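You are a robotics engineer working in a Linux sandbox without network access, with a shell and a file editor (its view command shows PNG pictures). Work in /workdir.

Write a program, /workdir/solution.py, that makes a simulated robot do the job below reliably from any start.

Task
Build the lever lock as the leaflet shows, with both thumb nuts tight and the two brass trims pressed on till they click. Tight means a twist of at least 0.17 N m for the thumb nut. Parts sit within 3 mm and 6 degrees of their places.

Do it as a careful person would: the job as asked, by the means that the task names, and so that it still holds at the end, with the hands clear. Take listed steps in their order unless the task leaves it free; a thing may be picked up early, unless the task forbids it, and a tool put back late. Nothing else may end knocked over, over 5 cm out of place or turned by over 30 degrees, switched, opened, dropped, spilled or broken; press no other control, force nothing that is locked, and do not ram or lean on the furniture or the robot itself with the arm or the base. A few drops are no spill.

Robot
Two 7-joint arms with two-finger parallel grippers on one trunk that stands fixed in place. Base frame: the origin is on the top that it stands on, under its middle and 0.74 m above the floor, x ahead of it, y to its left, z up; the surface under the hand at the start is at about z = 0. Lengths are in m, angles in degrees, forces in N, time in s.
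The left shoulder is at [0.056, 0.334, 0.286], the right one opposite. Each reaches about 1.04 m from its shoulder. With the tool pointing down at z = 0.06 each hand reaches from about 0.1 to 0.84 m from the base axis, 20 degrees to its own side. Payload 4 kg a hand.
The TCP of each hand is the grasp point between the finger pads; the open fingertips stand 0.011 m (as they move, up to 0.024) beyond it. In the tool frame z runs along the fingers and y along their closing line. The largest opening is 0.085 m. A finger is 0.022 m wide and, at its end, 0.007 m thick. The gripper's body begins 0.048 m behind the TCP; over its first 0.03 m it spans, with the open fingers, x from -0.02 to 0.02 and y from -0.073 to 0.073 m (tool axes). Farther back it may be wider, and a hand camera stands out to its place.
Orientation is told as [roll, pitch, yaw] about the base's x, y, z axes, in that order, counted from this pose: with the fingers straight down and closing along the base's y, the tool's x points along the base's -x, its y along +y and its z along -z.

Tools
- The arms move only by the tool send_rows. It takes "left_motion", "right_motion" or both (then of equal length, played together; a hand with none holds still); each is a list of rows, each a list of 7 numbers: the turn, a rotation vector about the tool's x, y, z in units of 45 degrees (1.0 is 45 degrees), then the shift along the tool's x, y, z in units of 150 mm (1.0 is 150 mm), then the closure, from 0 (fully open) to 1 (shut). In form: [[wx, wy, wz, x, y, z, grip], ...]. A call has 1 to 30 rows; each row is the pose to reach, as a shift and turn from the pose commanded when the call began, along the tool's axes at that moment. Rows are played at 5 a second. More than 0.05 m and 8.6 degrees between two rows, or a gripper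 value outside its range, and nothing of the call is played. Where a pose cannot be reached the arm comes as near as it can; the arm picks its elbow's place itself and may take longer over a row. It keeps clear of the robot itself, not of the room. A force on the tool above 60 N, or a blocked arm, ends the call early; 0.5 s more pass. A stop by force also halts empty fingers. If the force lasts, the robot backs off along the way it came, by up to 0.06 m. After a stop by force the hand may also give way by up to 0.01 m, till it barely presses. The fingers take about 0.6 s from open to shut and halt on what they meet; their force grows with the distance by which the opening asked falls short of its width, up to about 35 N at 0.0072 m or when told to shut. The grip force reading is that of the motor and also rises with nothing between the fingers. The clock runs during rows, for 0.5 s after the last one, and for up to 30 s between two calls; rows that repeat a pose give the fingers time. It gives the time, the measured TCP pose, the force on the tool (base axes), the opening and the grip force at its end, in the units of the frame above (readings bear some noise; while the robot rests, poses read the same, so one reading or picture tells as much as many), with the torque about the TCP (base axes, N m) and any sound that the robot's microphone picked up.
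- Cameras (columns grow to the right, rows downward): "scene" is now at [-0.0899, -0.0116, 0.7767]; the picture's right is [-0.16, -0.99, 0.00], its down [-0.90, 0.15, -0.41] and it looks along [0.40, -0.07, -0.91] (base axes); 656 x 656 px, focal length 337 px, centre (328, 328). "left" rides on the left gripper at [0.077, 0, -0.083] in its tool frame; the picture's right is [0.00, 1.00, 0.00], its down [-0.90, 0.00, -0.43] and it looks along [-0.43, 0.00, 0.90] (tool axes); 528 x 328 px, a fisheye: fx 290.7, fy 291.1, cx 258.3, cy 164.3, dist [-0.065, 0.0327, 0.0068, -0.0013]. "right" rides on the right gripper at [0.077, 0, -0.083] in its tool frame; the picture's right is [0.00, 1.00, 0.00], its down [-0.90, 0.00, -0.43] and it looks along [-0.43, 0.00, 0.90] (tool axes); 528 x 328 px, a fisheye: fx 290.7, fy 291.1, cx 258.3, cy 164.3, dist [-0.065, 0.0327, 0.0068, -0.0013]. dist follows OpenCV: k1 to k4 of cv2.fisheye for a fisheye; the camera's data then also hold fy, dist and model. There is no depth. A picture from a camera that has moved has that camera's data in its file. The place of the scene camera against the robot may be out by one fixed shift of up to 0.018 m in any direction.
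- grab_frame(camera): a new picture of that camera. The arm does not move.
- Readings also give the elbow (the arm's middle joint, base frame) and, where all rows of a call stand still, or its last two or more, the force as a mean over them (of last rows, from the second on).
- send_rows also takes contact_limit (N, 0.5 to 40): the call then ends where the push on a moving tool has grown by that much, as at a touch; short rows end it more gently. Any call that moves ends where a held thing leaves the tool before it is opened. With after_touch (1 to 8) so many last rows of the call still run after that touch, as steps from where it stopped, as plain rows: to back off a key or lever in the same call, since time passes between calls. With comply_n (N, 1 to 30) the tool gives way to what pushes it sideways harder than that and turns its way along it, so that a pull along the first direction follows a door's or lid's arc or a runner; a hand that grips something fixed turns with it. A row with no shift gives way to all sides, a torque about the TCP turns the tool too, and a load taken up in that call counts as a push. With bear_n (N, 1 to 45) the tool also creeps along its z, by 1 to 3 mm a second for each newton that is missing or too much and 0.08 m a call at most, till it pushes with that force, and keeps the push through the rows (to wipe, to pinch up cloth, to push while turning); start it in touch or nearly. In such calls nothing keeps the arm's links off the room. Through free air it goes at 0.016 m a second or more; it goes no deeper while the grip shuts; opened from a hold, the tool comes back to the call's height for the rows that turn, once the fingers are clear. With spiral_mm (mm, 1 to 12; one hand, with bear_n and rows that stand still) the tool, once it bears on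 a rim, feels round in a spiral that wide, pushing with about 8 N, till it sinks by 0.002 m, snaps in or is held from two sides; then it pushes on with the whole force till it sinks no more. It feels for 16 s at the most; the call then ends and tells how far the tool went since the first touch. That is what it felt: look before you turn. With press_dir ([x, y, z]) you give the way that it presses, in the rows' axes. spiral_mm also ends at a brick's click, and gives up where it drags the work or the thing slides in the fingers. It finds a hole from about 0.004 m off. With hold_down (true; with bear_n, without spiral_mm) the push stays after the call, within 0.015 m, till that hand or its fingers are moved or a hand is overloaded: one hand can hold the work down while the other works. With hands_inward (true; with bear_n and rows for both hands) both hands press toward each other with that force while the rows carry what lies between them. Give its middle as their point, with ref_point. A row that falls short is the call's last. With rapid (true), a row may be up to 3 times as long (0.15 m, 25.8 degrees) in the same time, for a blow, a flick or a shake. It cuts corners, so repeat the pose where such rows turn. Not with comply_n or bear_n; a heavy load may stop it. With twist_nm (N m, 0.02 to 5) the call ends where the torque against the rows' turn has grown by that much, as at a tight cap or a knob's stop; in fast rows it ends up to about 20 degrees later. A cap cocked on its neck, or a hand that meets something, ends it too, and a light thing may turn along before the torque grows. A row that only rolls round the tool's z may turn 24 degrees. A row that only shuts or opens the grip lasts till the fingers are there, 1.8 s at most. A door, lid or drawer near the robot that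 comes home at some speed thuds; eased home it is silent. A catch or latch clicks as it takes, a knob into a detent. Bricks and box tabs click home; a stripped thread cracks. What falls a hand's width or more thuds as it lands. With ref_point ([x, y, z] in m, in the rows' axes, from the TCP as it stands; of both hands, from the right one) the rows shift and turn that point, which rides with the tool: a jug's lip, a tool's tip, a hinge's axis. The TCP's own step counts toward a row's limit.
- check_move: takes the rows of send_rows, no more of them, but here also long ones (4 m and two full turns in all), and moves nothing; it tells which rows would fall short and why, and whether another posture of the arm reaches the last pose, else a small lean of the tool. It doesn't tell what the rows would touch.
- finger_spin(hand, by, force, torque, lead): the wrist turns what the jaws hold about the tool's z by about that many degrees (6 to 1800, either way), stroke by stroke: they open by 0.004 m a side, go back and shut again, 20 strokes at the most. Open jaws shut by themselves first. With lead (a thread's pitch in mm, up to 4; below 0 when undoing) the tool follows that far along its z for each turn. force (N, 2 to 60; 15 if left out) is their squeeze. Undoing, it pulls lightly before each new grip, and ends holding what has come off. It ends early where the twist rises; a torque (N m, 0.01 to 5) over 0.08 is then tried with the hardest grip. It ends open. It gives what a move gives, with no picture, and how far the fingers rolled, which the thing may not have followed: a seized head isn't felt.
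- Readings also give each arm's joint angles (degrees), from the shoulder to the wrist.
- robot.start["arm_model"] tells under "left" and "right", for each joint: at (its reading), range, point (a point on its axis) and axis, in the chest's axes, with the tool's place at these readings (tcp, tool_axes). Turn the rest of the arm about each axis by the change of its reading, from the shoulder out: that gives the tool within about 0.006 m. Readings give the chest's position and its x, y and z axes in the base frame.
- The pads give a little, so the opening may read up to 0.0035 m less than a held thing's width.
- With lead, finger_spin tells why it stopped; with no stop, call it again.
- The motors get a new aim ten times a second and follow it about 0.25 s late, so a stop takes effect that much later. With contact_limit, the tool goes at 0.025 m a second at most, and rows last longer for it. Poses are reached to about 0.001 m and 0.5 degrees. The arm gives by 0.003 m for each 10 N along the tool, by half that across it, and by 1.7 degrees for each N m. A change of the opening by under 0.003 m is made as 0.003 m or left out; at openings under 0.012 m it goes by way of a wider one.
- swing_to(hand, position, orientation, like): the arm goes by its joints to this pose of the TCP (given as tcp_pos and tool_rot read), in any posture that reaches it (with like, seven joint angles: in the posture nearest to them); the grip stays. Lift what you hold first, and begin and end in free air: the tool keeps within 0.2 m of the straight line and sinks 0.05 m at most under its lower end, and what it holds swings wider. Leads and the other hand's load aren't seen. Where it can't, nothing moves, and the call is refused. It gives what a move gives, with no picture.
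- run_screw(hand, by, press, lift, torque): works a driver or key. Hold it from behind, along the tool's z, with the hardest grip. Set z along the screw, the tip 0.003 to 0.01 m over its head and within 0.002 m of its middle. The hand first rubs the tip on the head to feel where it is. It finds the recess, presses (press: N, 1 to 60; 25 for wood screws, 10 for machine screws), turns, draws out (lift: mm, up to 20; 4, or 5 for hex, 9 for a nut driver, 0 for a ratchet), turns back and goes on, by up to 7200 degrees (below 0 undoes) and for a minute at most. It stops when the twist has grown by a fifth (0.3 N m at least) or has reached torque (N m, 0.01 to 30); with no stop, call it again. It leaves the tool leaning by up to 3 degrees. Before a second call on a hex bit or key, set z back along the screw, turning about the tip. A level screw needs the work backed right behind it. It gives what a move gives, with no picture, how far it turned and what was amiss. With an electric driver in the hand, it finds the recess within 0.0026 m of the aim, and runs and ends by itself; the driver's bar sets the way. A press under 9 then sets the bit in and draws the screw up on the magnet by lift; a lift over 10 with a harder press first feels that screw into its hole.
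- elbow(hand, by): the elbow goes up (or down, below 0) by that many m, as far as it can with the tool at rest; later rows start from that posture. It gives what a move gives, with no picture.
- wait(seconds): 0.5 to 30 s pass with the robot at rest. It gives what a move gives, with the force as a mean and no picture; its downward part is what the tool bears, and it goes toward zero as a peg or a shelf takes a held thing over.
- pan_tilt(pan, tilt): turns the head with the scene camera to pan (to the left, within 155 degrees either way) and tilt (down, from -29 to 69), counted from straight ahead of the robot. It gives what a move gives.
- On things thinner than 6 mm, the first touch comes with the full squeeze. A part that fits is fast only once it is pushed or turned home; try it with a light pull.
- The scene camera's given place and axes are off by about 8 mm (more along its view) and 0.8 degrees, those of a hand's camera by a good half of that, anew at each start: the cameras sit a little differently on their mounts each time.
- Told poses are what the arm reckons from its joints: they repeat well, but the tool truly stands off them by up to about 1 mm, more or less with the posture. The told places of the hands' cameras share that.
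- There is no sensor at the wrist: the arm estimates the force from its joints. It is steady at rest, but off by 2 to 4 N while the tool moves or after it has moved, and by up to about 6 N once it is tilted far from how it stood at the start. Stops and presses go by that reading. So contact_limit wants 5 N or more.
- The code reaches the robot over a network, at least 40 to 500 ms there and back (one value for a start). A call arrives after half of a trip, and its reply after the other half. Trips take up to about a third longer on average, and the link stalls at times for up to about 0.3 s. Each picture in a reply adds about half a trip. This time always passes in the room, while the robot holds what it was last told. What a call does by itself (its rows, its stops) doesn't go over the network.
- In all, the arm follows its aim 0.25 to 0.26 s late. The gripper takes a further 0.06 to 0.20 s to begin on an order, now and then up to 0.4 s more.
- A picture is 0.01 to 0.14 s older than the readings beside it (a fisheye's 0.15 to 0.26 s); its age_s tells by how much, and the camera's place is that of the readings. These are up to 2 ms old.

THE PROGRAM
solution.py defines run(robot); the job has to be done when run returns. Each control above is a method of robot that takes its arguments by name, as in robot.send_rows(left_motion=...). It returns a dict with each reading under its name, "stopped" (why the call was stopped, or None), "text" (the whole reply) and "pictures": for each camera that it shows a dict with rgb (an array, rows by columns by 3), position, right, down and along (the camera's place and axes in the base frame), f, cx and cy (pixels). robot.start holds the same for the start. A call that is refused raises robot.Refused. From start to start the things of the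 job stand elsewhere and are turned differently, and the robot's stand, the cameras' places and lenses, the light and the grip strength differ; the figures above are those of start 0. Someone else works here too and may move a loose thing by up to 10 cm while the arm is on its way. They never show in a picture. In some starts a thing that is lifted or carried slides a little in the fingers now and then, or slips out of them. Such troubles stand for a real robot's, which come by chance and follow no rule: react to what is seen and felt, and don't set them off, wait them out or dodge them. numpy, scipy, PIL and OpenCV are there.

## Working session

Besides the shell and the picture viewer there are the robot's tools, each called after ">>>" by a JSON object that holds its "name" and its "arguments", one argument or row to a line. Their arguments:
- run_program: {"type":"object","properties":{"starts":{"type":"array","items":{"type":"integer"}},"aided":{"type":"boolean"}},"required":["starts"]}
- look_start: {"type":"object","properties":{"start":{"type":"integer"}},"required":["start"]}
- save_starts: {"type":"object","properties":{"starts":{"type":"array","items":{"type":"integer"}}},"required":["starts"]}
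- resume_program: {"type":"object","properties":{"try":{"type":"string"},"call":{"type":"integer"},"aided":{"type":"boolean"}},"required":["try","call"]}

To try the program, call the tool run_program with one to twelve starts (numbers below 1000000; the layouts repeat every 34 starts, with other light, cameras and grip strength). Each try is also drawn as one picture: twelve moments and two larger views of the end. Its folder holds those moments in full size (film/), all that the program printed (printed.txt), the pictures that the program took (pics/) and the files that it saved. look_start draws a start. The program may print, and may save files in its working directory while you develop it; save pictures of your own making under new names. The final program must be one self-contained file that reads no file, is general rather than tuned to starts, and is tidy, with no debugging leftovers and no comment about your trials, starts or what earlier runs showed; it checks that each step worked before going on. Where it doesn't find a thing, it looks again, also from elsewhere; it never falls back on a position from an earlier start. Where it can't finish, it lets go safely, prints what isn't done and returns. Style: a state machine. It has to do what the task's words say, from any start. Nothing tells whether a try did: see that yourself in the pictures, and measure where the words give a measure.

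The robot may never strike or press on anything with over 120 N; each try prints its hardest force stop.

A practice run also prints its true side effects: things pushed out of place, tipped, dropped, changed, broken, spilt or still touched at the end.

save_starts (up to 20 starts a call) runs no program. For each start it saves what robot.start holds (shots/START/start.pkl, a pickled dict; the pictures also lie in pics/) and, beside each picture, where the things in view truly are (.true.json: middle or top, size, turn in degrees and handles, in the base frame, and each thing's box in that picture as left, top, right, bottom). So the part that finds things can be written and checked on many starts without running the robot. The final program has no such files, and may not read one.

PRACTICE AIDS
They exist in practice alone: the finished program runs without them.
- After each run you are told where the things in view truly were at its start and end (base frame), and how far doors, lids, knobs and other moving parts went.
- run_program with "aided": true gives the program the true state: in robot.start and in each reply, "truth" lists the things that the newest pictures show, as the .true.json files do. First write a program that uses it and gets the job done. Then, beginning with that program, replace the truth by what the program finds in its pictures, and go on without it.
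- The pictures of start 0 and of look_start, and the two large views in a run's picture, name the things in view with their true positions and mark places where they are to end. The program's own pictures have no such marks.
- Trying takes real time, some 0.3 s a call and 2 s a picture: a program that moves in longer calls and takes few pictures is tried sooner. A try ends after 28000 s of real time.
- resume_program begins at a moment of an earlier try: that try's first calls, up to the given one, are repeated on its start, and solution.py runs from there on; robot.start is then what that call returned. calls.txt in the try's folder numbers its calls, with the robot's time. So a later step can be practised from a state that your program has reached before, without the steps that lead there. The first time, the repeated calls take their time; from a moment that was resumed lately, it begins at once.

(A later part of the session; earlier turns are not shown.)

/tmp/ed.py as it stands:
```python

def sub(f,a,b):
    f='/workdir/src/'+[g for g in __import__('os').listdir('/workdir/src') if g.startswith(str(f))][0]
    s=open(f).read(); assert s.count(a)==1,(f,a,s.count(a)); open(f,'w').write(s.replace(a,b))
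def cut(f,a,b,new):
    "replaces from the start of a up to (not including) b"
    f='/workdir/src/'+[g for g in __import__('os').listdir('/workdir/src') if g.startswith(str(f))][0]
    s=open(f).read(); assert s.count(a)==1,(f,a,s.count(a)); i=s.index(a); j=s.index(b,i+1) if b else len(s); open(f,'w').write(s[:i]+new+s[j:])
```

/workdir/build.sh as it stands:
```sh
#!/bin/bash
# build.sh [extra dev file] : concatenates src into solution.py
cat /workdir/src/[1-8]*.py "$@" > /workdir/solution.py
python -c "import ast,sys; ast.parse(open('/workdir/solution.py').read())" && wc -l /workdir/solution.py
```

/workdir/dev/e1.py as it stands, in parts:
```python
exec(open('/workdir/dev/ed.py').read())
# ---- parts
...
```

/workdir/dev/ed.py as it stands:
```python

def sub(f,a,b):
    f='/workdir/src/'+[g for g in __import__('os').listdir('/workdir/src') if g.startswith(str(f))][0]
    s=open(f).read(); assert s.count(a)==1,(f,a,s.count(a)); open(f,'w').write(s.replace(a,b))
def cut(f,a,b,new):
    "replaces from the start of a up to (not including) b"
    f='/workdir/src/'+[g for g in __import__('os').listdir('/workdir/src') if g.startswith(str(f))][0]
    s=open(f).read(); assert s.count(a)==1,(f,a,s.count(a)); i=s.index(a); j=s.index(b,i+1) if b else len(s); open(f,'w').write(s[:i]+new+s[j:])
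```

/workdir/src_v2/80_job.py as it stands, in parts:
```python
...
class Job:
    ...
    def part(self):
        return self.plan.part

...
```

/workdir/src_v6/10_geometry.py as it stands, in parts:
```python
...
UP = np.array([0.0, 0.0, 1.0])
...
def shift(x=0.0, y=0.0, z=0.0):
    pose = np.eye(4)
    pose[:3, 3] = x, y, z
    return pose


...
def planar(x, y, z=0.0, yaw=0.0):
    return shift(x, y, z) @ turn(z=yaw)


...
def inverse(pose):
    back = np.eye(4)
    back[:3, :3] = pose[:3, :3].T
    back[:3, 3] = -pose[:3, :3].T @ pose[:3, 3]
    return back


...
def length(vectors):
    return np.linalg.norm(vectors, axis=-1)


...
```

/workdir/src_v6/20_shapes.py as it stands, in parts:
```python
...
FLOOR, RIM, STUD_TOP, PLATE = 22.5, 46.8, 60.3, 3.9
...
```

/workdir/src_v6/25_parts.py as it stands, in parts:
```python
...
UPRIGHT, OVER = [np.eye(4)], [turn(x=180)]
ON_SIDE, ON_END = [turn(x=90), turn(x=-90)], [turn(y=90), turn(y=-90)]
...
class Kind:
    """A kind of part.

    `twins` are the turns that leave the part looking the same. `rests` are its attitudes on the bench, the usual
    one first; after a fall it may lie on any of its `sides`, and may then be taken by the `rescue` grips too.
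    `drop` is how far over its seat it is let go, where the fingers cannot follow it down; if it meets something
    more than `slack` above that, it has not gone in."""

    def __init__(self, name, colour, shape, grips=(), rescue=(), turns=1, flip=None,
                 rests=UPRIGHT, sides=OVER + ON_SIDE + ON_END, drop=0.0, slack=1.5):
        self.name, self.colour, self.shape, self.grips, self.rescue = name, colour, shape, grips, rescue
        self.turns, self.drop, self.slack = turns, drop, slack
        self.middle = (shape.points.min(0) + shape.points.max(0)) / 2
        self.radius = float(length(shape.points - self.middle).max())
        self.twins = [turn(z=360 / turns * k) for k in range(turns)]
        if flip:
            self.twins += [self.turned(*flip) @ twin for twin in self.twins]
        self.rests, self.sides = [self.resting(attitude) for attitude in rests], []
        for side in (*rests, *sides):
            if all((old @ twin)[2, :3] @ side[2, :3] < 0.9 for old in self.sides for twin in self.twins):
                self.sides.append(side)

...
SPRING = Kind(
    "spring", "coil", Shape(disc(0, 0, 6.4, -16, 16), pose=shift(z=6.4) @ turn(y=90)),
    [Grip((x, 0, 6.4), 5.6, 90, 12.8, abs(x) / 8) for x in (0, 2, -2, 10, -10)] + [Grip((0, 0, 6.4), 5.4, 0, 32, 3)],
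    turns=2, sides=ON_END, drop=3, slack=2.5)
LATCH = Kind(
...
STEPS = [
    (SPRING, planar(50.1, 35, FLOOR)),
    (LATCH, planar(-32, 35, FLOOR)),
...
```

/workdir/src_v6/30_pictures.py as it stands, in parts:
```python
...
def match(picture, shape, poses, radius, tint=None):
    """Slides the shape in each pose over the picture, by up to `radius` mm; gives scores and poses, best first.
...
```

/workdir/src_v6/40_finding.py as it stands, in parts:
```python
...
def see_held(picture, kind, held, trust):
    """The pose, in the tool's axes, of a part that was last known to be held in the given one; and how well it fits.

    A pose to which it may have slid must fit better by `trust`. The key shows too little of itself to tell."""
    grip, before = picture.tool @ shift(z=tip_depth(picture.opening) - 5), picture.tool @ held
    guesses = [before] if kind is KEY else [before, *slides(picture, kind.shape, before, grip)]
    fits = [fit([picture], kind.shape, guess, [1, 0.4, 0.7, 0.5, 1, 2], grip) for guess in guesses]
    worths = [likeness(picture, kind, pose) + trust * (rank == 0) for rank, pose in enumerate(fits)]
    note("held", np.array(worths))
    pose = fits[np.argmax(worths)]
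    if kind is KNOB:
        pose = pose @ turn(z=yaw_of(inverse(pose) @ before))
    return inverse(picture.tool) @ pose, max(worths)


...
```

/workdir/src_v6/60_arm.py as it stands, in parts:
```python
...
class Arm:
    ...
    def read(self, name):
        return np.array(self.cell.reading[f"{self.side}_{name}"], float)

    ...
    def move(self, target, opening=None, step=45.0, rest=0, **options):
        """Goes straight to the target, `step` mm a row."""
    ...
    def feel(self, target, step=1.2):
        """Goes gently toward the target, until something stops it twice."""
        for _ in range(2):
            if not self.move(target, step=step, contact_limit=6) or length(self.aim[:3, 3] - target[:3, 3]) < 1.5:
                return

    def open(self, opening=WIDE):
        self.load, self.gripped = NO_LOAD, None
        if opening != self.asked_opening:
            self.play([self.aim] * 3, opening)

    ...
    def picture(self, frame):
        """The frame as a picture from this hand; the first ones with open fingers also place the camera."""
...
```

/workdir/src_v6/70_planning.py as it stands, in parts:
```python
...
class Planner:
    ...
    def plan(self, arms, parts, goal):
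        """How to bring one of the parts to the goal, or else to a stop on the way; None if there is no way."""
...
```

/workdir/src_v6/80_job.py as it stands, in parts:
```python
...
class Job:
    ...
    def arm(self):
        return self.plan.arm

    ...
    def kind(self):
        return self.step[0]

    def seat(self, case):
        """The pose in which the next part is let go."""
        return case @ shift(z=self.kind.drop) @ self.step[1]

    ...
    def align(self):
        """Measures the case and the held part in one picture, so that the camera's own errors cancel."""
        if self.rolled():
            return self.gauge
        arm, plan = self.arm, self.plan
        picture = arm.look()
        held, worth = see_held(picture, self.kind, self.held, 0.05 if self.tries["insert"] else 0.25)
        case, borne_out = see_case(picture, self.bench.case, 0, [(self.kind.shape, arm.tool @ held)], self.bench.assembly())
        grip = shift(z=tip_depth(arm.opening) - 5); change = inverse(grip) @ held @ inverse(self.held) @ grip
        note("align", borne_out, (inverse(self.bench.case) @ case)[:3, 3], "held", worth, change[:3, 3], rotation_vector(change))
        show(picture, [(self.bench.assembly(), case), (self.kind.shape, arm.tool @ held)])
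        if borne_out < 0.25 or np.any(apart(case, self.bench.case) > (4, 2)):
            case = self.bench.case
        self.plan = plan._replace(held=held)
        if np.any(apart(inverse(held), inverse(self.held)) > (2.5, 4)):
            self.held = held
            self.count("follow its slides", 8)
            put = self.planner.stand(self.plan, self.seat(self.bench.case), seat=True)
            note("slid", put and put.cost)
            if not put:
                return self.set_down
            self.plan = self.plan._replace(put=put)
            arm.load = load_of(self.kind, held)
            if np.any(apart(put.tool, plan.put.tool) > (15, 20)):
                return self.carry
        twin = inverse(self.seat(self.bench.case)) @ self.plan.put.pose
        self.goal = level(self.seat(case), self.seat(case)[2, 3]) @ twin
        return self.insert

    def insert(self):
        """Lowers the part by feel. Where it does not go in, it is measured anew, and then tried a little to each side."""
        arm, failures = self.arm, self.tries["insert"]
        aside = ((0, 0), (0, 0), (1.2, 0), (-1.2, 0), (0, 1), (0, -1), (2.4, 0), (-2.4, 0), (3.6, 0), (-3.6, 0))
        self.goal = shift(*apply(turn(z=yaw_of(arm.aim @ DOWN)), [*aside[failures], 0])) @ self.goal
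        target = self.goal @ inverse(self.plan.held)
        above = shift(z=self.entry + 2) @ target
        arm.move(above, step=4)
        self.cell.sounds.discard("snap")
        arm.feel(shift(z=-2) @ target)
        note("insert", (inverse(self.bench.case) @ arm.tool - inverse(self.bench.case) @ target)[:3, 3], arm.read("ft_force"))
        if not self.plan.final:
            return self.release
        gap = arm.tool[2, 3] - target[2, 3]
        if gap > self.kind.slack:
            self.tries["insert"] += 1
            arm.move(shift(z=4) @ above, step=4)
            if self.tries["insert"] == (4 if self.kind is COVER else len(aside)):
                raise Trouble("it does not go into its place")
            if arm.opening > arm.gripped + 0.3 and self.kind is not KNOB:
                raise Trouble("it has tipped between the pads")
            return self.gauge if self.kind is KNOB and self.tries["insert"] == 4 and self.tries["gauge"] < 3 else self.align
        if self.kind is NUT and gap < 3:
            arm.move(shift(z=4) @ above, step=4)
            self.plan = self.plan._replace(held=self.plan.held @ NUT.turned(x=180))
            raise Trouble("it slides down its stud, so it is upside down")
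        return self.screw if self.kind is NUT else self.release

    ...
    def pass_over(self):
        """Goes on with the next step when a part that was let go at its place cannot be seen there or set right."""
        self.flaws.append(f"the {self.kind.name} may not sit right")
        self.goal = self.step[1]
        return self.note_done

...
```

```bash
cd /workdir; python - <<'E'
exec(open('/workdir/dev/ed.py').read())
sub(25,'''    more than `slack` above that, it has not gone in."""
''','''    more than `slack` above that, it has not gone in. It comes down on a slant from `berth` along the case's x,
    to pass what stands close by its seat."""
''')
sub(25,"rests=UPRIGHT, sides=OVER + ON_SIDE + ON_END, drop=0.0, slack=1.5):","rests=UPRIGHT, sides=OVER + ON_SIDE + ON_END, drop=0.0, slack=1.5, berth=0.0):")
sub(25,"self.turns, self.drop, self.slack = turns, drop, slack","self.turns, self.drop, self.slack, self.berth = turns, drop, slack, berth")
sub(25,"turns=2, sides=ON_END, drop=3, slack=2.5)","turns=2, sides=ON_END, drop=3, slack=2.5, berth=-5)")
sub(25,"(SPRING, planar(50.1, 35, FLOOR))","(SPRING, planar(50.3, 35, FLOOR))")
sub(60,'''        """Goes gently toward the target, until something stops it twice."""
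        for _ in range(2):
            if not self.move(target, step=step, contact_limit=6) or length(self.aim[:3, 3] - target[:3, 3]) < 1.5:
                return
''','''        """Goes gently toward the target, until something stops it twice; tells whether it got there."""
        return any(not self.move(target, step=step, contact_limit=6) or length((self.aim - target)[:3, 3]) < 1.5 for _ in range(2))
''')
sub(80,'''        above = shift(z=self.entry + 2) @ target
        arm.move(above, step=4)
        self.cell.sounds.discard("snap")
        arm.feel(shift(z=-2) @ target)
''','''        berth = self.kind.berth * self.plan.final * self.bench.case[:3, 0]
        above = shift(*berth + (self.entry + 2) * UP) @ target
        arm.move(above, step=4)
        self.cell.sounds.discard("snap")
        if not berth.any() or arm.feel(shift(z=2) @ target):
            arm.feel(shift(z=-2) @ target)
''')
E
grep -n "def shift" -A8 src/10_geometry.py; sed -n 1,60p src/10_geometry.py; grep -n "note\b\|def note\|def show" src/[1-3]*.py
```

```text
24:def shift(x=0.0, y=0.0, z=0.0):
25-    pose = np.eye(4)
26-    pose[:3, 3] = x, y, z
27-    return pose
28-
29-
30-def turn(x=0.0, y=0.0, z=0.0):
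31-    """The pose that turns by this rotation vector."""
32-    pose = np.eye(4)
import collections
import contextlib
import functools
import heapq
import itertools
import time

import cv2
import numpy as np
from scipy.ndimage import percentile_filter
from scipy.optimize import least_squares
from scipy.spatial import ConvexHull, Delaunay
from scipy.spatial.distance import cdist
from scipy.spatial.transform import Rotation

# ----------------------------------------------------------------------------------------------
# Poses (4 x 4 matrices; lengths in mm, angles in degrees)
# ----------------------------------------------------------------------------------------------

UP = np.array([0.0, 0.0, 1.0])
NO_LOAD = np.zeros((0, 4))


def shift(x=0.0, y=0.0, z=0.0):
    pose = np.eye(4)
    pose[:3, 3] = x, y, z
    return pose


def turn(x=0.0, y=0.0, z=0.0):
    """The pose that turns by this rotation vector."""
    pose = np.eye(4)
    pose[:3, :3] = cv2.Rodrigues(np.radians(np.array([x, y, z], float)))[0]
    return pose


def planar(x, y, z=0.0, yaw=0.0):
    return shift(x, y, z) @ turn(z=yaw)


def nudge(step):
    """The pose of six numbers: a shift, then a rotation vector."""
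    return shift(*step[:3]) @ turn(*step[3:])


def inverse(pose):
    back = np.eye(4)
    back[:3, :3] = pose[:3, :3].T
    back[:3, 3] = -pose[:3, :3].T @ pose[:3, 3]
    return back


def apply(pose, points):
    return np.asarray(points, float) @ pose[:3, :3].T + pose[:3, 3]


def rotation_vector(pose):
    return Rotation.from_matrix(pose[:3, :3]).as_rotvec(degrees=True)


src/30_pictures.py:82:    def shows(self, points, others=()):
```

```bash
cd /workdir; cat > dev/final.py <<'E'
"""builds the clean solution.py from src/, and checks it"""
import glob,re,ast,sys,builtins
text=''.join(open(f).read() for f in sorted(glob.glob('/workdir/src/[1-8]*.py')))
drop=re.compile(r'^\s*(note\(|show\(|for picture in pictures: show\(|if part.strayed: show\(|.*# dev$|grip = shift\(z=tip_depth\(arm.opening\) - 5\); change)')
text=''.join(l for l in text.splitlines(True) if not drop.match(l.rstrip('\n')))
tree=ast.parse(text)
names=[n for n in ast.walk(tree) if isinstance(n,ast.Name)]
loads={n.id for n in names if isinstance(n.ctx,ast.Load)}; attrs={n.attr for n in ast.walk(tree) if isinstance(n,ast.Attribute) and isinstance(n.ctx,ast.Load)}
bound={n.id for n in names if isinstance(n.ctx,ast.Store)}|{n.name for n in ast.walk(tree) if isinstance(n,(ast.FunctionDef,ast.ClassDef))}|{a.arg for n in ast.walk(tree) if isinstance(n,ast.arguments) for a in n.args+n.kwonlyargs+[x for x in (n.vararg,n.kwarg) if x]}|{(a.asname or a.name) for n in ast.walk(tree) if isinstance(n,(ast.Import,ast.ImportFrom)) for a in n.names}|{n.name for n in ast.walk(tree) if isinstance(n,ast.ExceptHandler)}
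print('undefined:',loads-bound-set(dir(builtins)))
print('unused:',sorted(b for b in bound if b and b not in loads and b not in attrs and not b.startswith('_') and b!='run'))
print('unread attrs:',sorted({n.attr for n in ast.walk(tree) if isinstance(n,ast.Attribute) and isinstance(n.ctx,ast.Store)}-attrs))
for f in ast.walk(tree):
    if isinstance(f,ast.FunctionDef):
        ns=[n for n in ast.walk(f) if isinstance(n,ast.Name)]
        un=({n.id for n in ns if isinstance(n.ctx,ast.Store)}|{a.arg for a in f.args.args})-{n.id for n in ns if isinstance(n.ctx,ast.Load)}-{'_','self'}
        if un: print('  local unused in',f.name,un)
lines=text.splitlines(); print(len(lines),'lines; longest',max(map(len,lines)),'over 130:',sum(len(l)>130 for l in lines),'over 120:',sum(len(l)>120 for l in lines))
open(sys.argv[1] if len(sys.argv)>1 else '/workdir/solution.py','w').write(text)
E
python dev/final.py /tmp/final.py; cat src/10_geometry.py | sed -n 60,300p; cat src/30_pictures.py
```

```text
undefined: set()
unused: []
unread attrs: []
  local unused in align {'worth'}
2769 lines; longest 145 over 130: 12 over 120: 72

def yaw_of(pose):
    return float(np.degrees(np.arctan2(pose[1, 0] - pose[0, 1], pose[0, 0] + pose[1, 1])))


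def tilt_of(pose):
    return float(np.degrees(np.arccos(np.clip(pose[2, 2], -1, 1))))


def level(pose, z=0.0):
    return planar(*pose[:2, 3], z, yaw_of(pose))


def about(pose, yaw):
    """The motion that turns round the upright line through the pose."""
    return planar(*pose[:3, 3], yaw) @ shift(*-pose[:3, 3])


def apart(first, second):
    """The distance and the angle between two poses."""
    change = inverse(first) @ second
    return np.array([length(change[:3, 3]), length(rotation_vector(change))])


def grid(xs, ys, z):
    return np.array(list(itertools.product(xs, ys, [z])), float)


def spaced(points, gap):
    """Those of the points that are more than `gap` from all that come before them."""
    kept = np.zeros((0, 3))
    for point in points:
        if np.all(length(kept - point) > gap):
            kept = np.r_[kept, [point]]
    return kept


def wrap(angle, period=360.0):
    return (angle + period / 2) % period - period / 2


def length(vectors):
    return np.linalg.norm(vectors, axis=-1)


def unit(vectors):
    return vectors / (length(vectors)[..., None] + 1e-12)


# ----------------------------------------------------------------------------------------------
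# Solids: their edges for fitting to pictures, their volume for hiding and for collisions
# ----------------------------------------------------------------------------------------------

def arc(x, y, radius, start=0.0, end=360.0, radius_y=None):
    whole = end - start == 360
    count = max(3, int(abs(end - start) / 10) + (0 if whole else 1))
    angles = np.radians(np.linspace(start, end, count, endpoint=not whole))
    return np.c_[x + radius * np.cos(angles), y + (radius_y or radius) * np.sin(angles)]


def rectangle(x0, x1, y0, y1):
    return np.array([[x0, y0], [x1, y0], [x1, y1], [x0, y1]], float)


def rounded(x0, x1, y0, y1, radius):
    return np.r_[arc(x1 - radius, y1 - radius, radius, 0, 90), arc(x0 + radius, y1 - radius, radius, 90, 180),
                 arc(x0 + radius, y0 + radius, radius, 180, 270), arc(x1 - radius, y0 + radius, radius, 270, 360)]


def prism(outline, z0, z1, hole=False):
    """A solid is a stack of anticlockwise outlines, and whether it is cut away."""
    outline = np.asarray(outline, float)
    return [np.c_[outline, np.full(len(outline), z)] for z in (z0, z1)], hole


def block(x0, x1, y0, y1, z0, z1, hole=False):
    return prism(rectangle(x0, x1, y0, y1), z0, z1, hole)


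def lathe(x, y, profile, hole=False):
    return [np.c_[arc(x, y, radius), np.full(36, z)] for radius, z in profile], hole


def disc(x, y, radius, z0, z1, hole=False):
    return lathe(x, y, [(radius, z0), (radius, z1)], hole)


def rod(radius, y0, y1):
    """A round bar along y."""
    angles = np.radians(np.arange(-75, 76, 30))
    return [np.c_[rectangle(-x, x, y0, y1), np.full(4, z)] for x, z in radius * np.c_[np.cos(angles), np.sin(angles)]], False


class Shape:
    CELL = 0.5

    def __init__(self, *solids, spacing=1.2, pose=np.eye(4), opaque=None):
        """The solids are drawn in axes of their own, which `pose` puts into the shape's.

        Of a see-through shape, only `opaque` hides anything."""
        self.solids, self.drawn, self.opaque = solids, inverse(pose), opaque
        parts = [self._edges(rings, hole, spacing) for rings, hole in solids]
        points, tangents, faces = (np.concatenate(a) for a in zip(*parts))
        self.low, self.high = points.min(0), points.max(0)
        self.points, self.tangents, self.faces = apply(pose, points), tangents @ pose[:3, :3].T, faces @ pose[:3, :3].T
        self.crease = np.sum(faces[:, 0] * faces[:, 1], 1) < 0.8
        self._grid = None

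    @staticmethod
    def _edges(rings, hole, spacing):
        """Points along all edges, with the edge's direction and its two faces' normals."""
        rings = np.array(rings)
        ahead = np.roll(rings, -1, 1)
        sides = unit(np.cross(ahead[1:] - rings[:-1], rings[1:] - ahead[:-1]))
        sides *= -1 if hole else 1
        caps = np.broadcast_to(UP, (1, *rings.shape[1:]))
        bands = np.concatenate([-caps, sides, caps])
        start = np.concatenate([rings, rings[:-1]]).reshape(-1, 3)
        end = np.concatenate([ahead, rings[1:]]).reshape(-1, 3)
        faces = np.stack([np.concatenate([bands[:-1], sides]).reshape(-1, 3),
                          np.concatenate([bands[1:], np.roll(sides, 1, 1)]).reshape(-1, 3)], 1)
        counts = np.maximum(1, np.round(length(end - start) / spacing + 0.013)).astype(int)
        edge = np.repeat(np.arange(len(counts)), counts)
        share = (np.arange(len(edge)) - (np.cumsum(counts) - counts)[edge] + 0.5) / counts[edge]
        return start[edge] + (end - start)[edge] * share[:, None], unit(end - start)[edge], faces[edge]

    @property
    def grid(self):
        """Occupied cells, indexed z, y, x, with a free border."""
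        if self._grid is None:
            size = np.ceil((self.high - self.low) / self.CELL).astype(int) + 5
            grid = np.zeros(size[::-1], np.uint8)
            for rings, hole in self.solids:
                heights = [ring[0, 2] for ring in rings]
                for layer in range(size[2]):
                    z = self.low[2] + (layer - 2) * self.CELL
                    if heights[0] <= z <= heights[-1]:
                        at = np.interp(z, heights, np.arange(len(rings)))
                        k = min(int(at), len(rings) - 2)
                        ring = rings[k] + (rings[k + 1] - rings[k]) * (at - k)
                        cells = ((ring[:, :2] - self.low[:2]) / self.CELL + 2) * 16
                        cv2.fillPoly(grid[layer], [np.round(cells).astype(np.int32)], int(not hole), shift=4)
            cross = cv2.getStructuringElement(cv2.MORPH_CROSS, (3, 3))
            self._grid = np.array([cv2.erode(layer, cross) for layer in grid], bool)
        return self._grid

    @property
    def centre(self):
        """The centre of mass."""
        return apply(inverse(self.drawn), self.low + (np.argwhere(self.grid).mean(0)[::-1] - 2) * self.CELL)

    def _contains(self, points):
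        grid = self.grid
        cells = ((points - self.low) / self.CELL + 2.5).astype(int)
        cells = np.clip(cells, 0, np.array(grid.shape[::-1]) - 1)
        return grid[cells[..., 2], cells[..., 1], cells[..., 0]]

    def hides(self, points, eye):
        """Which points (own axes) this shape hides from the eye."""
        if self.opaque:
            return self.opaque.hides(points, eye)
        points, eye = apply(self.drawn, points), apply(self.drawn, eye)
        way = unit(eye - points)
        with np.errstate(divide="ignore", invalid="ignore"):
            a, b = (self.low - points) / way, (self.high - points) / way
        near = np.maximum(np.nanmax(np.minimum(a, b), 1), 0.9)
        far = np.minimum(np.nanmin(np.maximum(a, b), 1), length(eye - points))
        hidden = np.zeros(len(points), bool)
        hit = np.flatnonzero(near < far)
        if len(hit):
            steps = near[hit, None] + (far - near)[hit, None] * np.linspace(0, 1, 32) ** 1.5
            hidden[hit] = self._contains(points[hit, None] + way[hit, None] * steps[..., None]).any(1)
        return hidden

    def visible(self, eye):
        """Indices of the edge points that show from the eye, and which of them are outlines."""
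        facing = np.einsum("nkj,nj->nk", self.faces, eye - self.points) > 0
        outline = facing[:, 0] != facing[:, 1]
        index = np.flatnonzero(outline | (self.crease & facing[:, 0]))
        index = index[~self.hides(self.points[index], eye)]
        return index, outline[index]


class Assembly:
    """Shapes, each in a pose of its own, that are fitted to a picture as one."""

    def __init__(self, members):
        self.members = members
        self.points = np.concatenate([apply(pose, shape.points) for shape, pose in members])
        self.tangents = np.concatenate([shape.tangents @ pose[:3, :3].T for shape, pose in members])

    def hides(self, points, eye):
        return hidden_by(self.members, points, eye)

    def visible(self, eye):
        found, first = [], 0
        for rank, (shape, pose) in enumerate(self.members):
            index, outline = shape.visible(apply(inverse(pose), eye))
            shown = ~hidden_by(self.members[:rank] + self.members[rank + 1:], self.points[first + index], eye)
            found.append((first + index[shown], outline[shown]))
            first += len(shape.points)
        return tuple(np.concatenate(column) for column in zip(*found))


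class Relief:
    """The heights of the things within `half` of a spot, each widened by a margin."""

    CELLS = 600

    def __init__(self, centre, things, half=150):
        self.corner, self.cell = centre[:2] - half, 2 * half / self.CELLS
        outlines = []
        for shape, pose in things:
            pose = pose @ inverse(shape.drawn)
            for rings, hole in shape.solids:
                rings = apply(pose, rings)
                for band in () if hole else zip(rings, rings[1:]):
                    cells = np.round((np.array(band)[..., :2] - self.corner) / self.cell * 16).astype(np.int32)
                    flat = cells if abs(pose[2, 2]) > 0.99 else [cv2.convexHull(cells.reshape(-1, 2))]
                    outlines += [(np.array(band)[..., 2].max(), outline) for outline in flat]
        self.maps = {0: np.zeros((self.CELLS, self.CELLS), np.float32)}
        for height, outline in sorted(outlines, key=lambda item: item[0]):
            cv2.fillPoly(self.maps[0], [outline], float(height), shift=4)

    def headroom(self, points, margin=0):
        """How far the points could sink before one of them meets something."""
        if margin not in self.maps:
            side = 2 * round(margin / self.cell) + 1
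            self.maps[margin] = cv2.dilate(self.maps[0], cv2.getStructuringElement(cv2.MORPH_ELLIPSE, (side, side)))
        cells = np.clip(((points[..., :2] - self.corner) / self.cell + 0.5).astype(int), 0, self.CELLS - 1)
        return (points[..., 2] - self.maps[margin][cells[..., 1], cells[..., 0]]).min(-1)


def hidden_by(things, points, eye):
    hidden = np.zeros(len(points), bool)
    for shape, pose in things:
        back = inverse(pose)
        hidden[~hidden] = shape.hides(apply(back, points[~hidden]), apply(back, eye))
    return hidden


# ----------------------------------------------------------------------------------------------
# Pictures, and fitting shapes to their edges
# ----------------------------------------------------------------------------------------------

GAMMA = 2.2

# For each colour: the hue's middle and half-width, where saturation and brightness fade in and out,
# and the contrast with its surroundings that a thing of this colour shows.
COLOURS = {
    "brass": (57, 23, (0.04, 0.09, 2, 3), (25, 50, 300, 301), 0.22),
    "orange": (11, 11, (0.25, 0.38, 2, 3), (70, 110, 300, 301), 0.3),
    "red": (1, 12, (0.5, 0.65, 2, 3), (50, 80, 300, 301), 0.1),
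    "blue": (212, 14, (0.55, 0.72, 2, 3), (70, 100, 300, 301), 0.1),
    "yellow": (47, 11, (0.45, 0.65, 2, 3), (70, 110, 300, 301), 0.1),
    "green": (145, 22, (0.4, 0.6, 2, 3), (45, 70, 300, 301), 0.1),
    "purple": (280, 25, (0.3, 0.5, 2, 3), (45, 70, 300, 301), 0.1),
    "white": (0, 360, (-1, 0, 0.2, 0.33), (70, 110, 300, 301), 0.25),
    "steel": (0, 360, (-1, 0, 0.2, 0.36), (40, 70, 300, 301), 0.25),
    "black": (0, 360, (-1, 0, 2, 3), (-1, 0, 85, 135), 0.3),
    "coil": (0, 360, (-1, 0, 0.25, 0.42), (40, 70, 300, 301), 0.18),
}


class Picture:
    """One frame with its camera; `pose` is the camera's place as far as it is known."""

    def __init__(self, data, camera, tool=None, opening=WIDE):
        self.camera, self.tool, self.opening = camera, tool, opening
        self.fingers = [] if tool is None else [(FINGER, pose) for pose in finger_poses(tool, opening)]
        self.rgb = np.asarray(data["rgb"])
        self.image = self.rgb.astype(np.float32)
        self.focal = np.array([data["f"], data.get("fy", data["f"])], float)
        self.centre = np.array([data["cx"], data["cy"]], float)
        self.fisheye = np.array(data["dist"], float) if data.get("model") == "fisheye" else None
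        axes = np.array([data["right"], data["down"], data["along"]], float).T
        self.told = shift(*np.array(data["position"], float) * 1000)
        self.told[:3, :3] = Rotation.from_matrix(axes).as_matrix()
        self.pose = self.told.copy()
        self.balls, self.tints = NO_LOAD, {}

    @property
    def eye(self):
        return self.pose[:3, 3]

    @property
    def grain(self):
        """How many mm of the bench under the camera a pixel spans."""
        return self.eye[2] / self.focal[0]

    def _bend(self, angle):
        k, square = self.fisheye, angle * angle
        return 1 + square * (k[0] + square * (k[1] + square * (k[2] + square * k[3])))

    def pixels(self, local):
        """Pixels of points given in the camera's axes."""
        if self.fisheye is None:
            return local[..., :2] / np.maximum(local[..., 2:], 1e-3) * self.focal + self.centre
        off = length(local[..., :2]) + 1e-9
        angle = np.minimum(np.arctan2(off, local[..., 2]), 1.5)
        return local[..., :2] * (angle * self._bend(angle) / off)[..., None] * self.focal + self.centre

    def project(self, points):
        return self.pixels(apply(inverse(self.pose), points))

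    def inside(self, pixels, border=2):
        size = np.array(self.rgb.shape[1::-1])
        return np.all((pixels >= border) & (pixels <= size - 1 - border), -1)

    def sample(self, pixels):
        flat = pixels.reshape(-1, pixels.shape[-2], 2).astype(np.float32)
        colours = cv2.remap(self.image, flat, None, cv2.INTER_LINEAR, borderMode=cv2.BORDER_REPLICATE)
        return colours.reshape(*pixels.shape[:-1], 3)

    def visible(self, shape, pose, others=()):
        """Indices of the shape's edge points in plain sight, and which of them are outlines."""
        index, outline = shape.visible(apply(inverse(pose), self.eye))
        shown = self.shows(apply(pose, shape.points[index]), others)
        return index[shown], outline[shown]

    def shows(self, points, others=()):
        """Which points are in the picture and hidden neither by the fingers nor by the other shapes."""
        shown = self.inside(self.project(points), 3)
        shown[shown] = ~hidden_by((*self.fingers, *others), points[shown], self.eye)
        return shown

    def normals(self, points, tangents):
        pixels = self.project(points)
        along = unit(self.project(points + 0.1 * tangents) - pixels)
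        return pixels, np.c_[along[:, 1], -along[:, 0]]

    def edges_near(self, pixels, normals, reach):
        """For each pixel, the signed distance to the likeliest edge across it, and its strength."""
        half = int(2 * (2 * reach + 1.5))
        steps = np.arange(-half, half + 1) / 2
        line = pixels[:, None] + normals[:, None] * steps[:, None]
        side = np.c_[-normals[:, 1], normals[:, 0]][:, None]
        colours = (self.sample(line) + self.sample(line + side) + self.sample(line - side)) / 3
        light = 255 * (colours / 255) ** GAMMA
        slope = light[:, 2:] - light[:, :-2] + 0.5 * np.pad(light[:, 4:] - light[:, :-4], ((0, 0), (1, 1), (0, 0)))
        strength = length(slope) / 2
        before, here, after = strength[:, :-2], strength[:, 1:-1], strength[:, 2:]
        level = colours[:, 2:-2].max(2) + 10
        plain = here * np.sqrt(128 / (level + 20)) / (GAMMA * (level / 255) ** (GAMMA - 1))
        steps = steps[2:-2]
        worth = np.where((here >= before) & (here > after), plain, 0) * np.exp(-0.5 * (steps / reach) ** 2)
        pick = np.arange(len(pixels)), worth.argmax(1)
        a, b, c = before[pick], here[pick], after[pick]
        offset = steps[pick[1]] + 0.25 * (a - c) / np.minimum(a - 2 * b + c, -1e-6)
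        return offset, np.where(worth[pick] > 0, plain[pick], 0)

    def edge_field(self):
        """Each pixel's edge direction as a doubled angle, of length 0 (flat) to 1 (a clear edge)."""
        smooth = cv2.GaussianBlur(self.image, (0, 0), 0.6)
        gx, gy = (cv2.Sobel(smooth, cv2.CV_32F, *order, scale=0.125) for order in ((1, 0), (0, 1)))
        xx, yy, xy = (gx * gx).sum(2), (gy * gy).sum(2), (gx * gy).sum(2)
        faint = 0.3 * (smooth.max(2) + 30)
        return np.dstack([xx - yy, 2 * xy]) / (xx + yy + faint)[..., None]

    def tint(self, colour):
        """For each pixel, from 0 to 1, how well it fits a small thing of this colour."""
        if colour and colour not in self.tints:
            image = self._wires[0] if colour == "coil" else self._smooth
            hue, saturation, value = cv2.split(cv2.cvtColor(image, cv2.COLOR_RGB2HSV))
            middle, width, vivid, bright, stands_out = COLOURS[colour]
            wood = hue[(hue > 15) & (hue < 38) & (saturation > 0.25)]
            if colour == "brass":
                middle += (np.median(wood) if len(wood) > 0.03 * hue.size else 25) - 29
            tint = np.clip(0.5 + (width - np.abs(wrap(hue - middle))) / 5, 0, 1)
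            tint *= np.interp(saturation, vivid, (0, 1, 1, 0)) * np.interp(value, bright, (0, 1, 1, 0))
            contrast = np.interp((self._blackness if colour == "black" else self._contrast) / stands_out, (0.5, 1), (0, 1))
            if colour == "coil":
                contrast = np.maximum(self._wires[1], np.interp(self.grain, (0.7, 1), (0, 0.7)) * contrast)
            self.tints[colour] = (tint * contrast).astype(np.float32)
        return self.tints.get(colour)

    def _smooth(self):
        return cv2.GaussianBlur(self.image, (0, 0), 0.7)

    def _contrast(self):
        """How much each pixel differs from the most similar ground near it."""
        ground = np.log(cv2.medianBlur(self.rgb, 2 * min(int(38 / self.grain), 70) + 1) + np.float32(15))
        own, reach = np.log(self._smooth + 15), int(14 / self.grain)
        return np.min([length(own - np.roll(ground, step, (0, 1))) for step in itertools.product((-reach, reach), repeat=2)], 0)

    def _blackness(self):
        """How much darker and greyer each pixel is than the ground near it."""
        light = self._smooth.mean(2) + 15
        chroma = np.ptp(cv2.GaussianBlur(self.image, (0, 0), 1.0), axis=2) / (self._smooth.max(2) + 15)
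        ground_light, ground_chroma = (cv2.resize(percentile_filter(layer[::8, ::8], rank, min(int(11 / self.grain), 20)), light.shape[::-1])
                                       for layer, rank in ((light, 25), (chroma, 40)))
        return 0.7 * np.maximum(np.log(ground_light / light), 0) + 1.5 * np.maximum(ground_chroma - chroma, 0)

    def _wires(self):
        """The colour of fine bright lines, and from 0 to 1 how clearly they alternate with dark ones."""
        reach = int(2.2 / self.grain + 0.9)
        kernel = cv2.getStructuringElement(cv2.MORPH_ELLIPSE, (2 * reach + 1, 2 * reach + 1))
        bright, dark = (cv2.morphologyEx(self.image, way, kernel) for way in (cv2.MORPH_CLOSE, cv2.MORPH_OPEN))
        above, below = (cv2.GaussianBlur(a.mean(2), (0, 0), 0.6 * reach) for a in (bright - self.image, self.image - dark))
        return bright, np.interp(np.minimum(above, below) / (self.image.mean(2) + 60), (0.018, 0.035), (0, 1))

    def levelled(self, grain):
        """The picture as a coarser camera at the same place would take it looking straight down."""
        half = 160
        level = Picture({"rgb": np.zeros((2 * half, 2 * half, 3), np.uint8), "f": self.eye[2] / grain, "cx": half, "cy": half,
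                         "right": (1, 0, 0), "down": (0, -1, 0), "along": -UP, "position": self.eye / 1000}, self.camera)
        pixels = self.project(level.on_plane(np.dstack(np.mgrid[:2 * half, :2 * half][::-1]).astype(float), 0))
        level.image = self.sample(pixels)
        level.edge_field *= self.inside(pixels, 4)[..., None]
        return level

    def silhouette(self, shape, pose, corner=(0, 0), size=None):
        """A mask of the shape, in the whole picture or in a window of it."""
        mask = np.zeros(self.rgb.shape[:2] if size is None else size[::-1], np.uint8)
        for rings, hole in shape.solids:
            rings = np.round((self.project(apply(pose @ inverse(shape.drawn), rings)) - corner) * 16).astype(np.int32)
            if hole:
                cv2.fillPoly(mask, [rings[-1]], 0, shift=4)
                continue
            ahead = np.roll(rings, -1, 1)
            for polygon in (*rings, *np.stack([rings[:-1], ahead[:-1], ahead[1:], rings[1:]], 2).reshape(-1, 4, 2)):
                cv2.fillPoly(mask, [polygon], 1, shift=4)
        return mask

    def on_plane(self, pixels, z):
        """Where the rays through these pixels meet the level plane at height z."""
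        rays = np.concatenate([(pixels - self.centre) / self.focal, np.ones_like(pixels[..., :1])], -1)
        if self.fisheye is not None:
            angle = bent = length(rays[..., :2]) + 1e-9
            for _ in range(6):
                angle = bent / self._bend(angle)
            rays[..., 2] = bent / np.tan(angle)
        rays = rays @ self.pose[:3, :3].T
        return self.eye + rays * (z - self.eye[2]) / np.minimum(rays[..., 2:], -1e-3)


def edge_equations(picture, shape, pose, frame, index, reach):
    """Normal equations for the small motion, in `frame`, that lays the shape's edges on the picture's."""
    points = apply(pose, shape.points[index])
    pixels, normals = picture.normals(points, shape.tangents[index] @ pose[:3, :3].T)
    offset, strength = picture.edges_near(pixels, normals, reach)
    weight = np.clip(strength / 15, 0, 1) ** 2 / (1 + (offset / (0.4 * reach)) ** 2) ** 2
    pull = np.sum((picture.project(points + 0.01 * frame[:3, :3].T[:, None]) - pixels) * normals, 2).T / 0.01
    slopes = np.c_[pull, np.radians(np.cross(apply(inverse(frame), points), pull))]
    weight *= min(1.0, 150 / len(index)) / (0.5 * reach) ** 2
    return slopes.T @ (slopes * weight[:, None]), slopes.T @ (weight * offset)


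def fit(pictures, shape, pose, spread, frame=None, others=(), reaches=(3, 2, 1.4, 1, 1)):
    """Fits the pose to the pictures' edges; it may stray by about `spread` along and round the axes of `frame`."""
    frame = shift(*pose[:3, 3]) if frame is None else frame
    prior = np.diag(1 / np.maximum(spread, 1e-3) ** 2)
    held, total = inverse(frame) @ pose, np.zeros(6)
    for count, reach in enumerate(reaches):
        if count % 3 == 0:
            shown = [picture.visible(shape, pose, others)[0] for picture in pictures]
        matrix, pull = prior.copy(), -prior @ total
        for picture, index in zip(pictures, shown):
            if len(index) > 5:
                more, harder = edge_equations(picture, shape, pose, frame @ shift(*total[:3]), index, reach)
                matrix, pull = matrix + more, pull + harder
        total += np.linalg.solve(matrix, pull)
        pose = frame @ nudge(total) @ held
    return pose


def agreement(picture, shape, pose, others=()):
    """The share of the shape's visible edges that the picture bears out; 0 if too few are in sight."""
    index, outline = picture.visible(shape, pose, others)
    if len(index) < 12:
        return 0.0
    pixels, normals = picture.normals(apply(pose, shape.points[index]), shape.tangents[index] @ pose[:3, :3].T)
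    offset, strength = picture.edges_near(pixels, normals, 1.0)
    good = np.clip(strength / 12, 0, 1) * np.exp(-0.5 * (offset / 0.7) ** 2)
    return float(np.average(good, weights=np.where(outline, 1.0, 0.4)))


def doubled(normals):
    return np.c_[normals[:, 0] ** 2 - normals[:, 1] ** 2, 2 * normals[:, 0] * normals[:, 1]]


def match(picture, shape, poses, radius, tint=None):
    """Slides the shape in each pose over the picture, by up to `radius` mm; gives scores and poses, best first.

    `tint` tells for each pixel, from 0 to 1, how well it fits the shape's colour."""
    layers = picture.edge_field if tint is None else np.dstack([picture.edge_field, tint])
    found = []
    for pose in poses:
        eye = apply(inverse(pose), picture.eye)
        index, outline = shape.visible(eye)
        pixels, normals = picture.normals(apply(pose, shape.points[index]), shape.tangents[index] @ pose[:3, :3].T)
        middle = apply(pose, shape.points.mean(0))
        scale = picture.focal[0] / length(middle - picture.eye)
        slide, rim = int(radius * scale) + 1, max(2, int(2.5 * scale))
        corner = np.floor(pixels.min(0)).astype(int) - rim - 1
        size = np.ceil(pixels.max(0)).astype(int) - corner + rim + 2
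        if size.max() > 2 * layers.shape[1]:
            continue
        weights = np.where(outline, 1.0, 0.4)
        template = np.zeros((size[1], size[0], layers.shape[2]), np.float32)
        cells = np.round(pixels - corner).astype(int)
        np.add.at(template[..., :2], (cells[:, 1], cells[:, 0]), doubled(normals) * (weights / weights.sum())[:, None])
        if tint is not None:
            body = picture.silhouette(shape, pose, corner, size)
            around = cv2.dilate(body, np.ones((2 * rim + 1, 2 * rim + 1), np.uint8)) - body
            template[..., 2] = 0.7 * body / body.sum() - 0.5 * around / around.sum()
        origin = np.float32([[1, 0, slide - corner[0]], [0, 1, slide - corner[1]]])
        window = cv2.warpAffine(layers, origin, tuple(map(int, size + 2 * slide)), flags=cv2.INTER_NEAREST)
        _, score, _, best = cv2.minMaxLoc(cv2.matchTemplate(window, template, cv2.TM_CCORR))
        moved = picture.on_plane(picture.project(middle) + best - slide, middle[2])
        found.append((score, shift(*(moved - middle)) @ pose))
    return sorted(found, key=lambda item: -item[0])


def slides(picture, shape, pose, frame):
    """The likeliest poses of a held thing that may have slid along the pads and turned between them."""
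    index, outline = picture.visible(shape, pose)
    if len(index) < 12:
        return []
    index, outline = (column[::len(index) // 200 + 1] for column in (index, outline))
    steps = np.arange(-12, 13) * 0.75
    shifts = np.array(list(itertools.product(steps, [0], steps)))
    found = []
    for angle in range(-24, 25, 3):
        turned = frame @ turn(y=angle) @ inverse(frame) @ pose
        points = apply(turned, shape.points[index])
        _, normals = picture.normals(points, shape.tangents[index] @ turned[:3, :3].T)
        pixels = picture.project(points + (shifts @ frame[:3, :3].T)[:, None]).astype(np.float32)
        field = cv2.remap(picture.edge_field, pixels, None, cv2.INTER_LINEAR)
        scores = np.average(np.sum(field * doubled(normals), 2), 1, np.where(outline, 1.0, 0.4))
        found.append((scores.max(), shift(*frame[:3, :3] @ shifts[scores.argmax()]) @ turned))
    return [pose for _, pose in sorted(found, key=lambda item: -item[0])[:3]]


def measure_mount(frames, guess=None):
    """The hand camera's place in the tool's axes, from frames that show the wide open pads; and the fit's worth."""
    pictures = [Picture(frame, "hand") for frame in frames]
    camera = DOWN @ CAMERA_MOUNT
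    for picture in pictures:
        picture.pose = camera
    if guess is None:
        grid = itertools.product((-6, -2, 2, 6), (-6, -2, 2, 6), range(-15, 16, 2))
        starts = [tool for _, tool in match(pictures[0], PADS, [shift(*camera[:3, :3] @ p) @ DOWN for p in grid], 3)[:5]]
    else:
        starts = [camera @ inverse(guess)]
    fits = []
    for tool in starts:
        roots = [(PAD_ROOTS, tool)]
        tool = fit(pictures, PADS, tool, [5, 5, 5, 1, 1, 1], others=roots, reaches=(3, 2, 2, 1.4, 1, 1, 1, 1, 1))
        fits.append((np.mean([agreement(picture, PADS, tool, roots) for picture in pictures]), tool))
    worth, tool = max(fits, key=lambda item: item[0])
    return inverse(tool) @ camera, worth
```

```bash
cd /workdir; python - <<'E'
exec(open('/workdir/dev/ed.py').read())
sub(80,'''        held, worth = see_held(picture, self.kind, self.held, 0.05 if self.tries["insert"] else 0.25)''','''        held = see_held(picture, self.kind, self.held, 0.05 if self.tries["insert"] else 0.25)''')
sub(80,'"held", worth, change','"held", change')
sub(40,'''    return inverse(picture.tool) @ pose, max(worths)
''','''    return inverse(picture.tool) @ pose
''')
sub(40,'''that was last known to be held in the given one; and how well it fits.''','''that was last known to be held in the given one.''')
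sub(80,'''"""Goes on with the next step when a part that was let go at its place cannot be seen there or set right."""''','''"""Goes on after a part that was felt to go down into its place, and that no picture shows to be off it."""''')
E
grep -n see_held dev/*.py src/*.py | cut -c1-150; python dev/final.py /tmp/final.py; ./build.sh dev/r_dev.py; cp -r src src_v7; OMP_NUM_THREADS=1 timeout 500 python dev/t_moves.py 6 2>&1 | tail -5
```

```text
dev/t_nut.py:17:            p=pic(R,n+(name=='align')); pose=job.plan.part.pose if name=='grasp' else see_held(p,NUT,job.plan.held,0.25)[0]
src/40_finding.py:177:def see_held(picture, kind, held, trust):
src/80_job.py:300:        held = see_held(picture, self.kind, self.held, 0.05 if self.tries["insert"] else 0.25)
undefined: set()
unused: []
unread attrs: []
2769 lines; longest 145 over 130: 12 over 120: 72
2900 /workdir/solution.py
6 49s hops 7.4 15 | 
```

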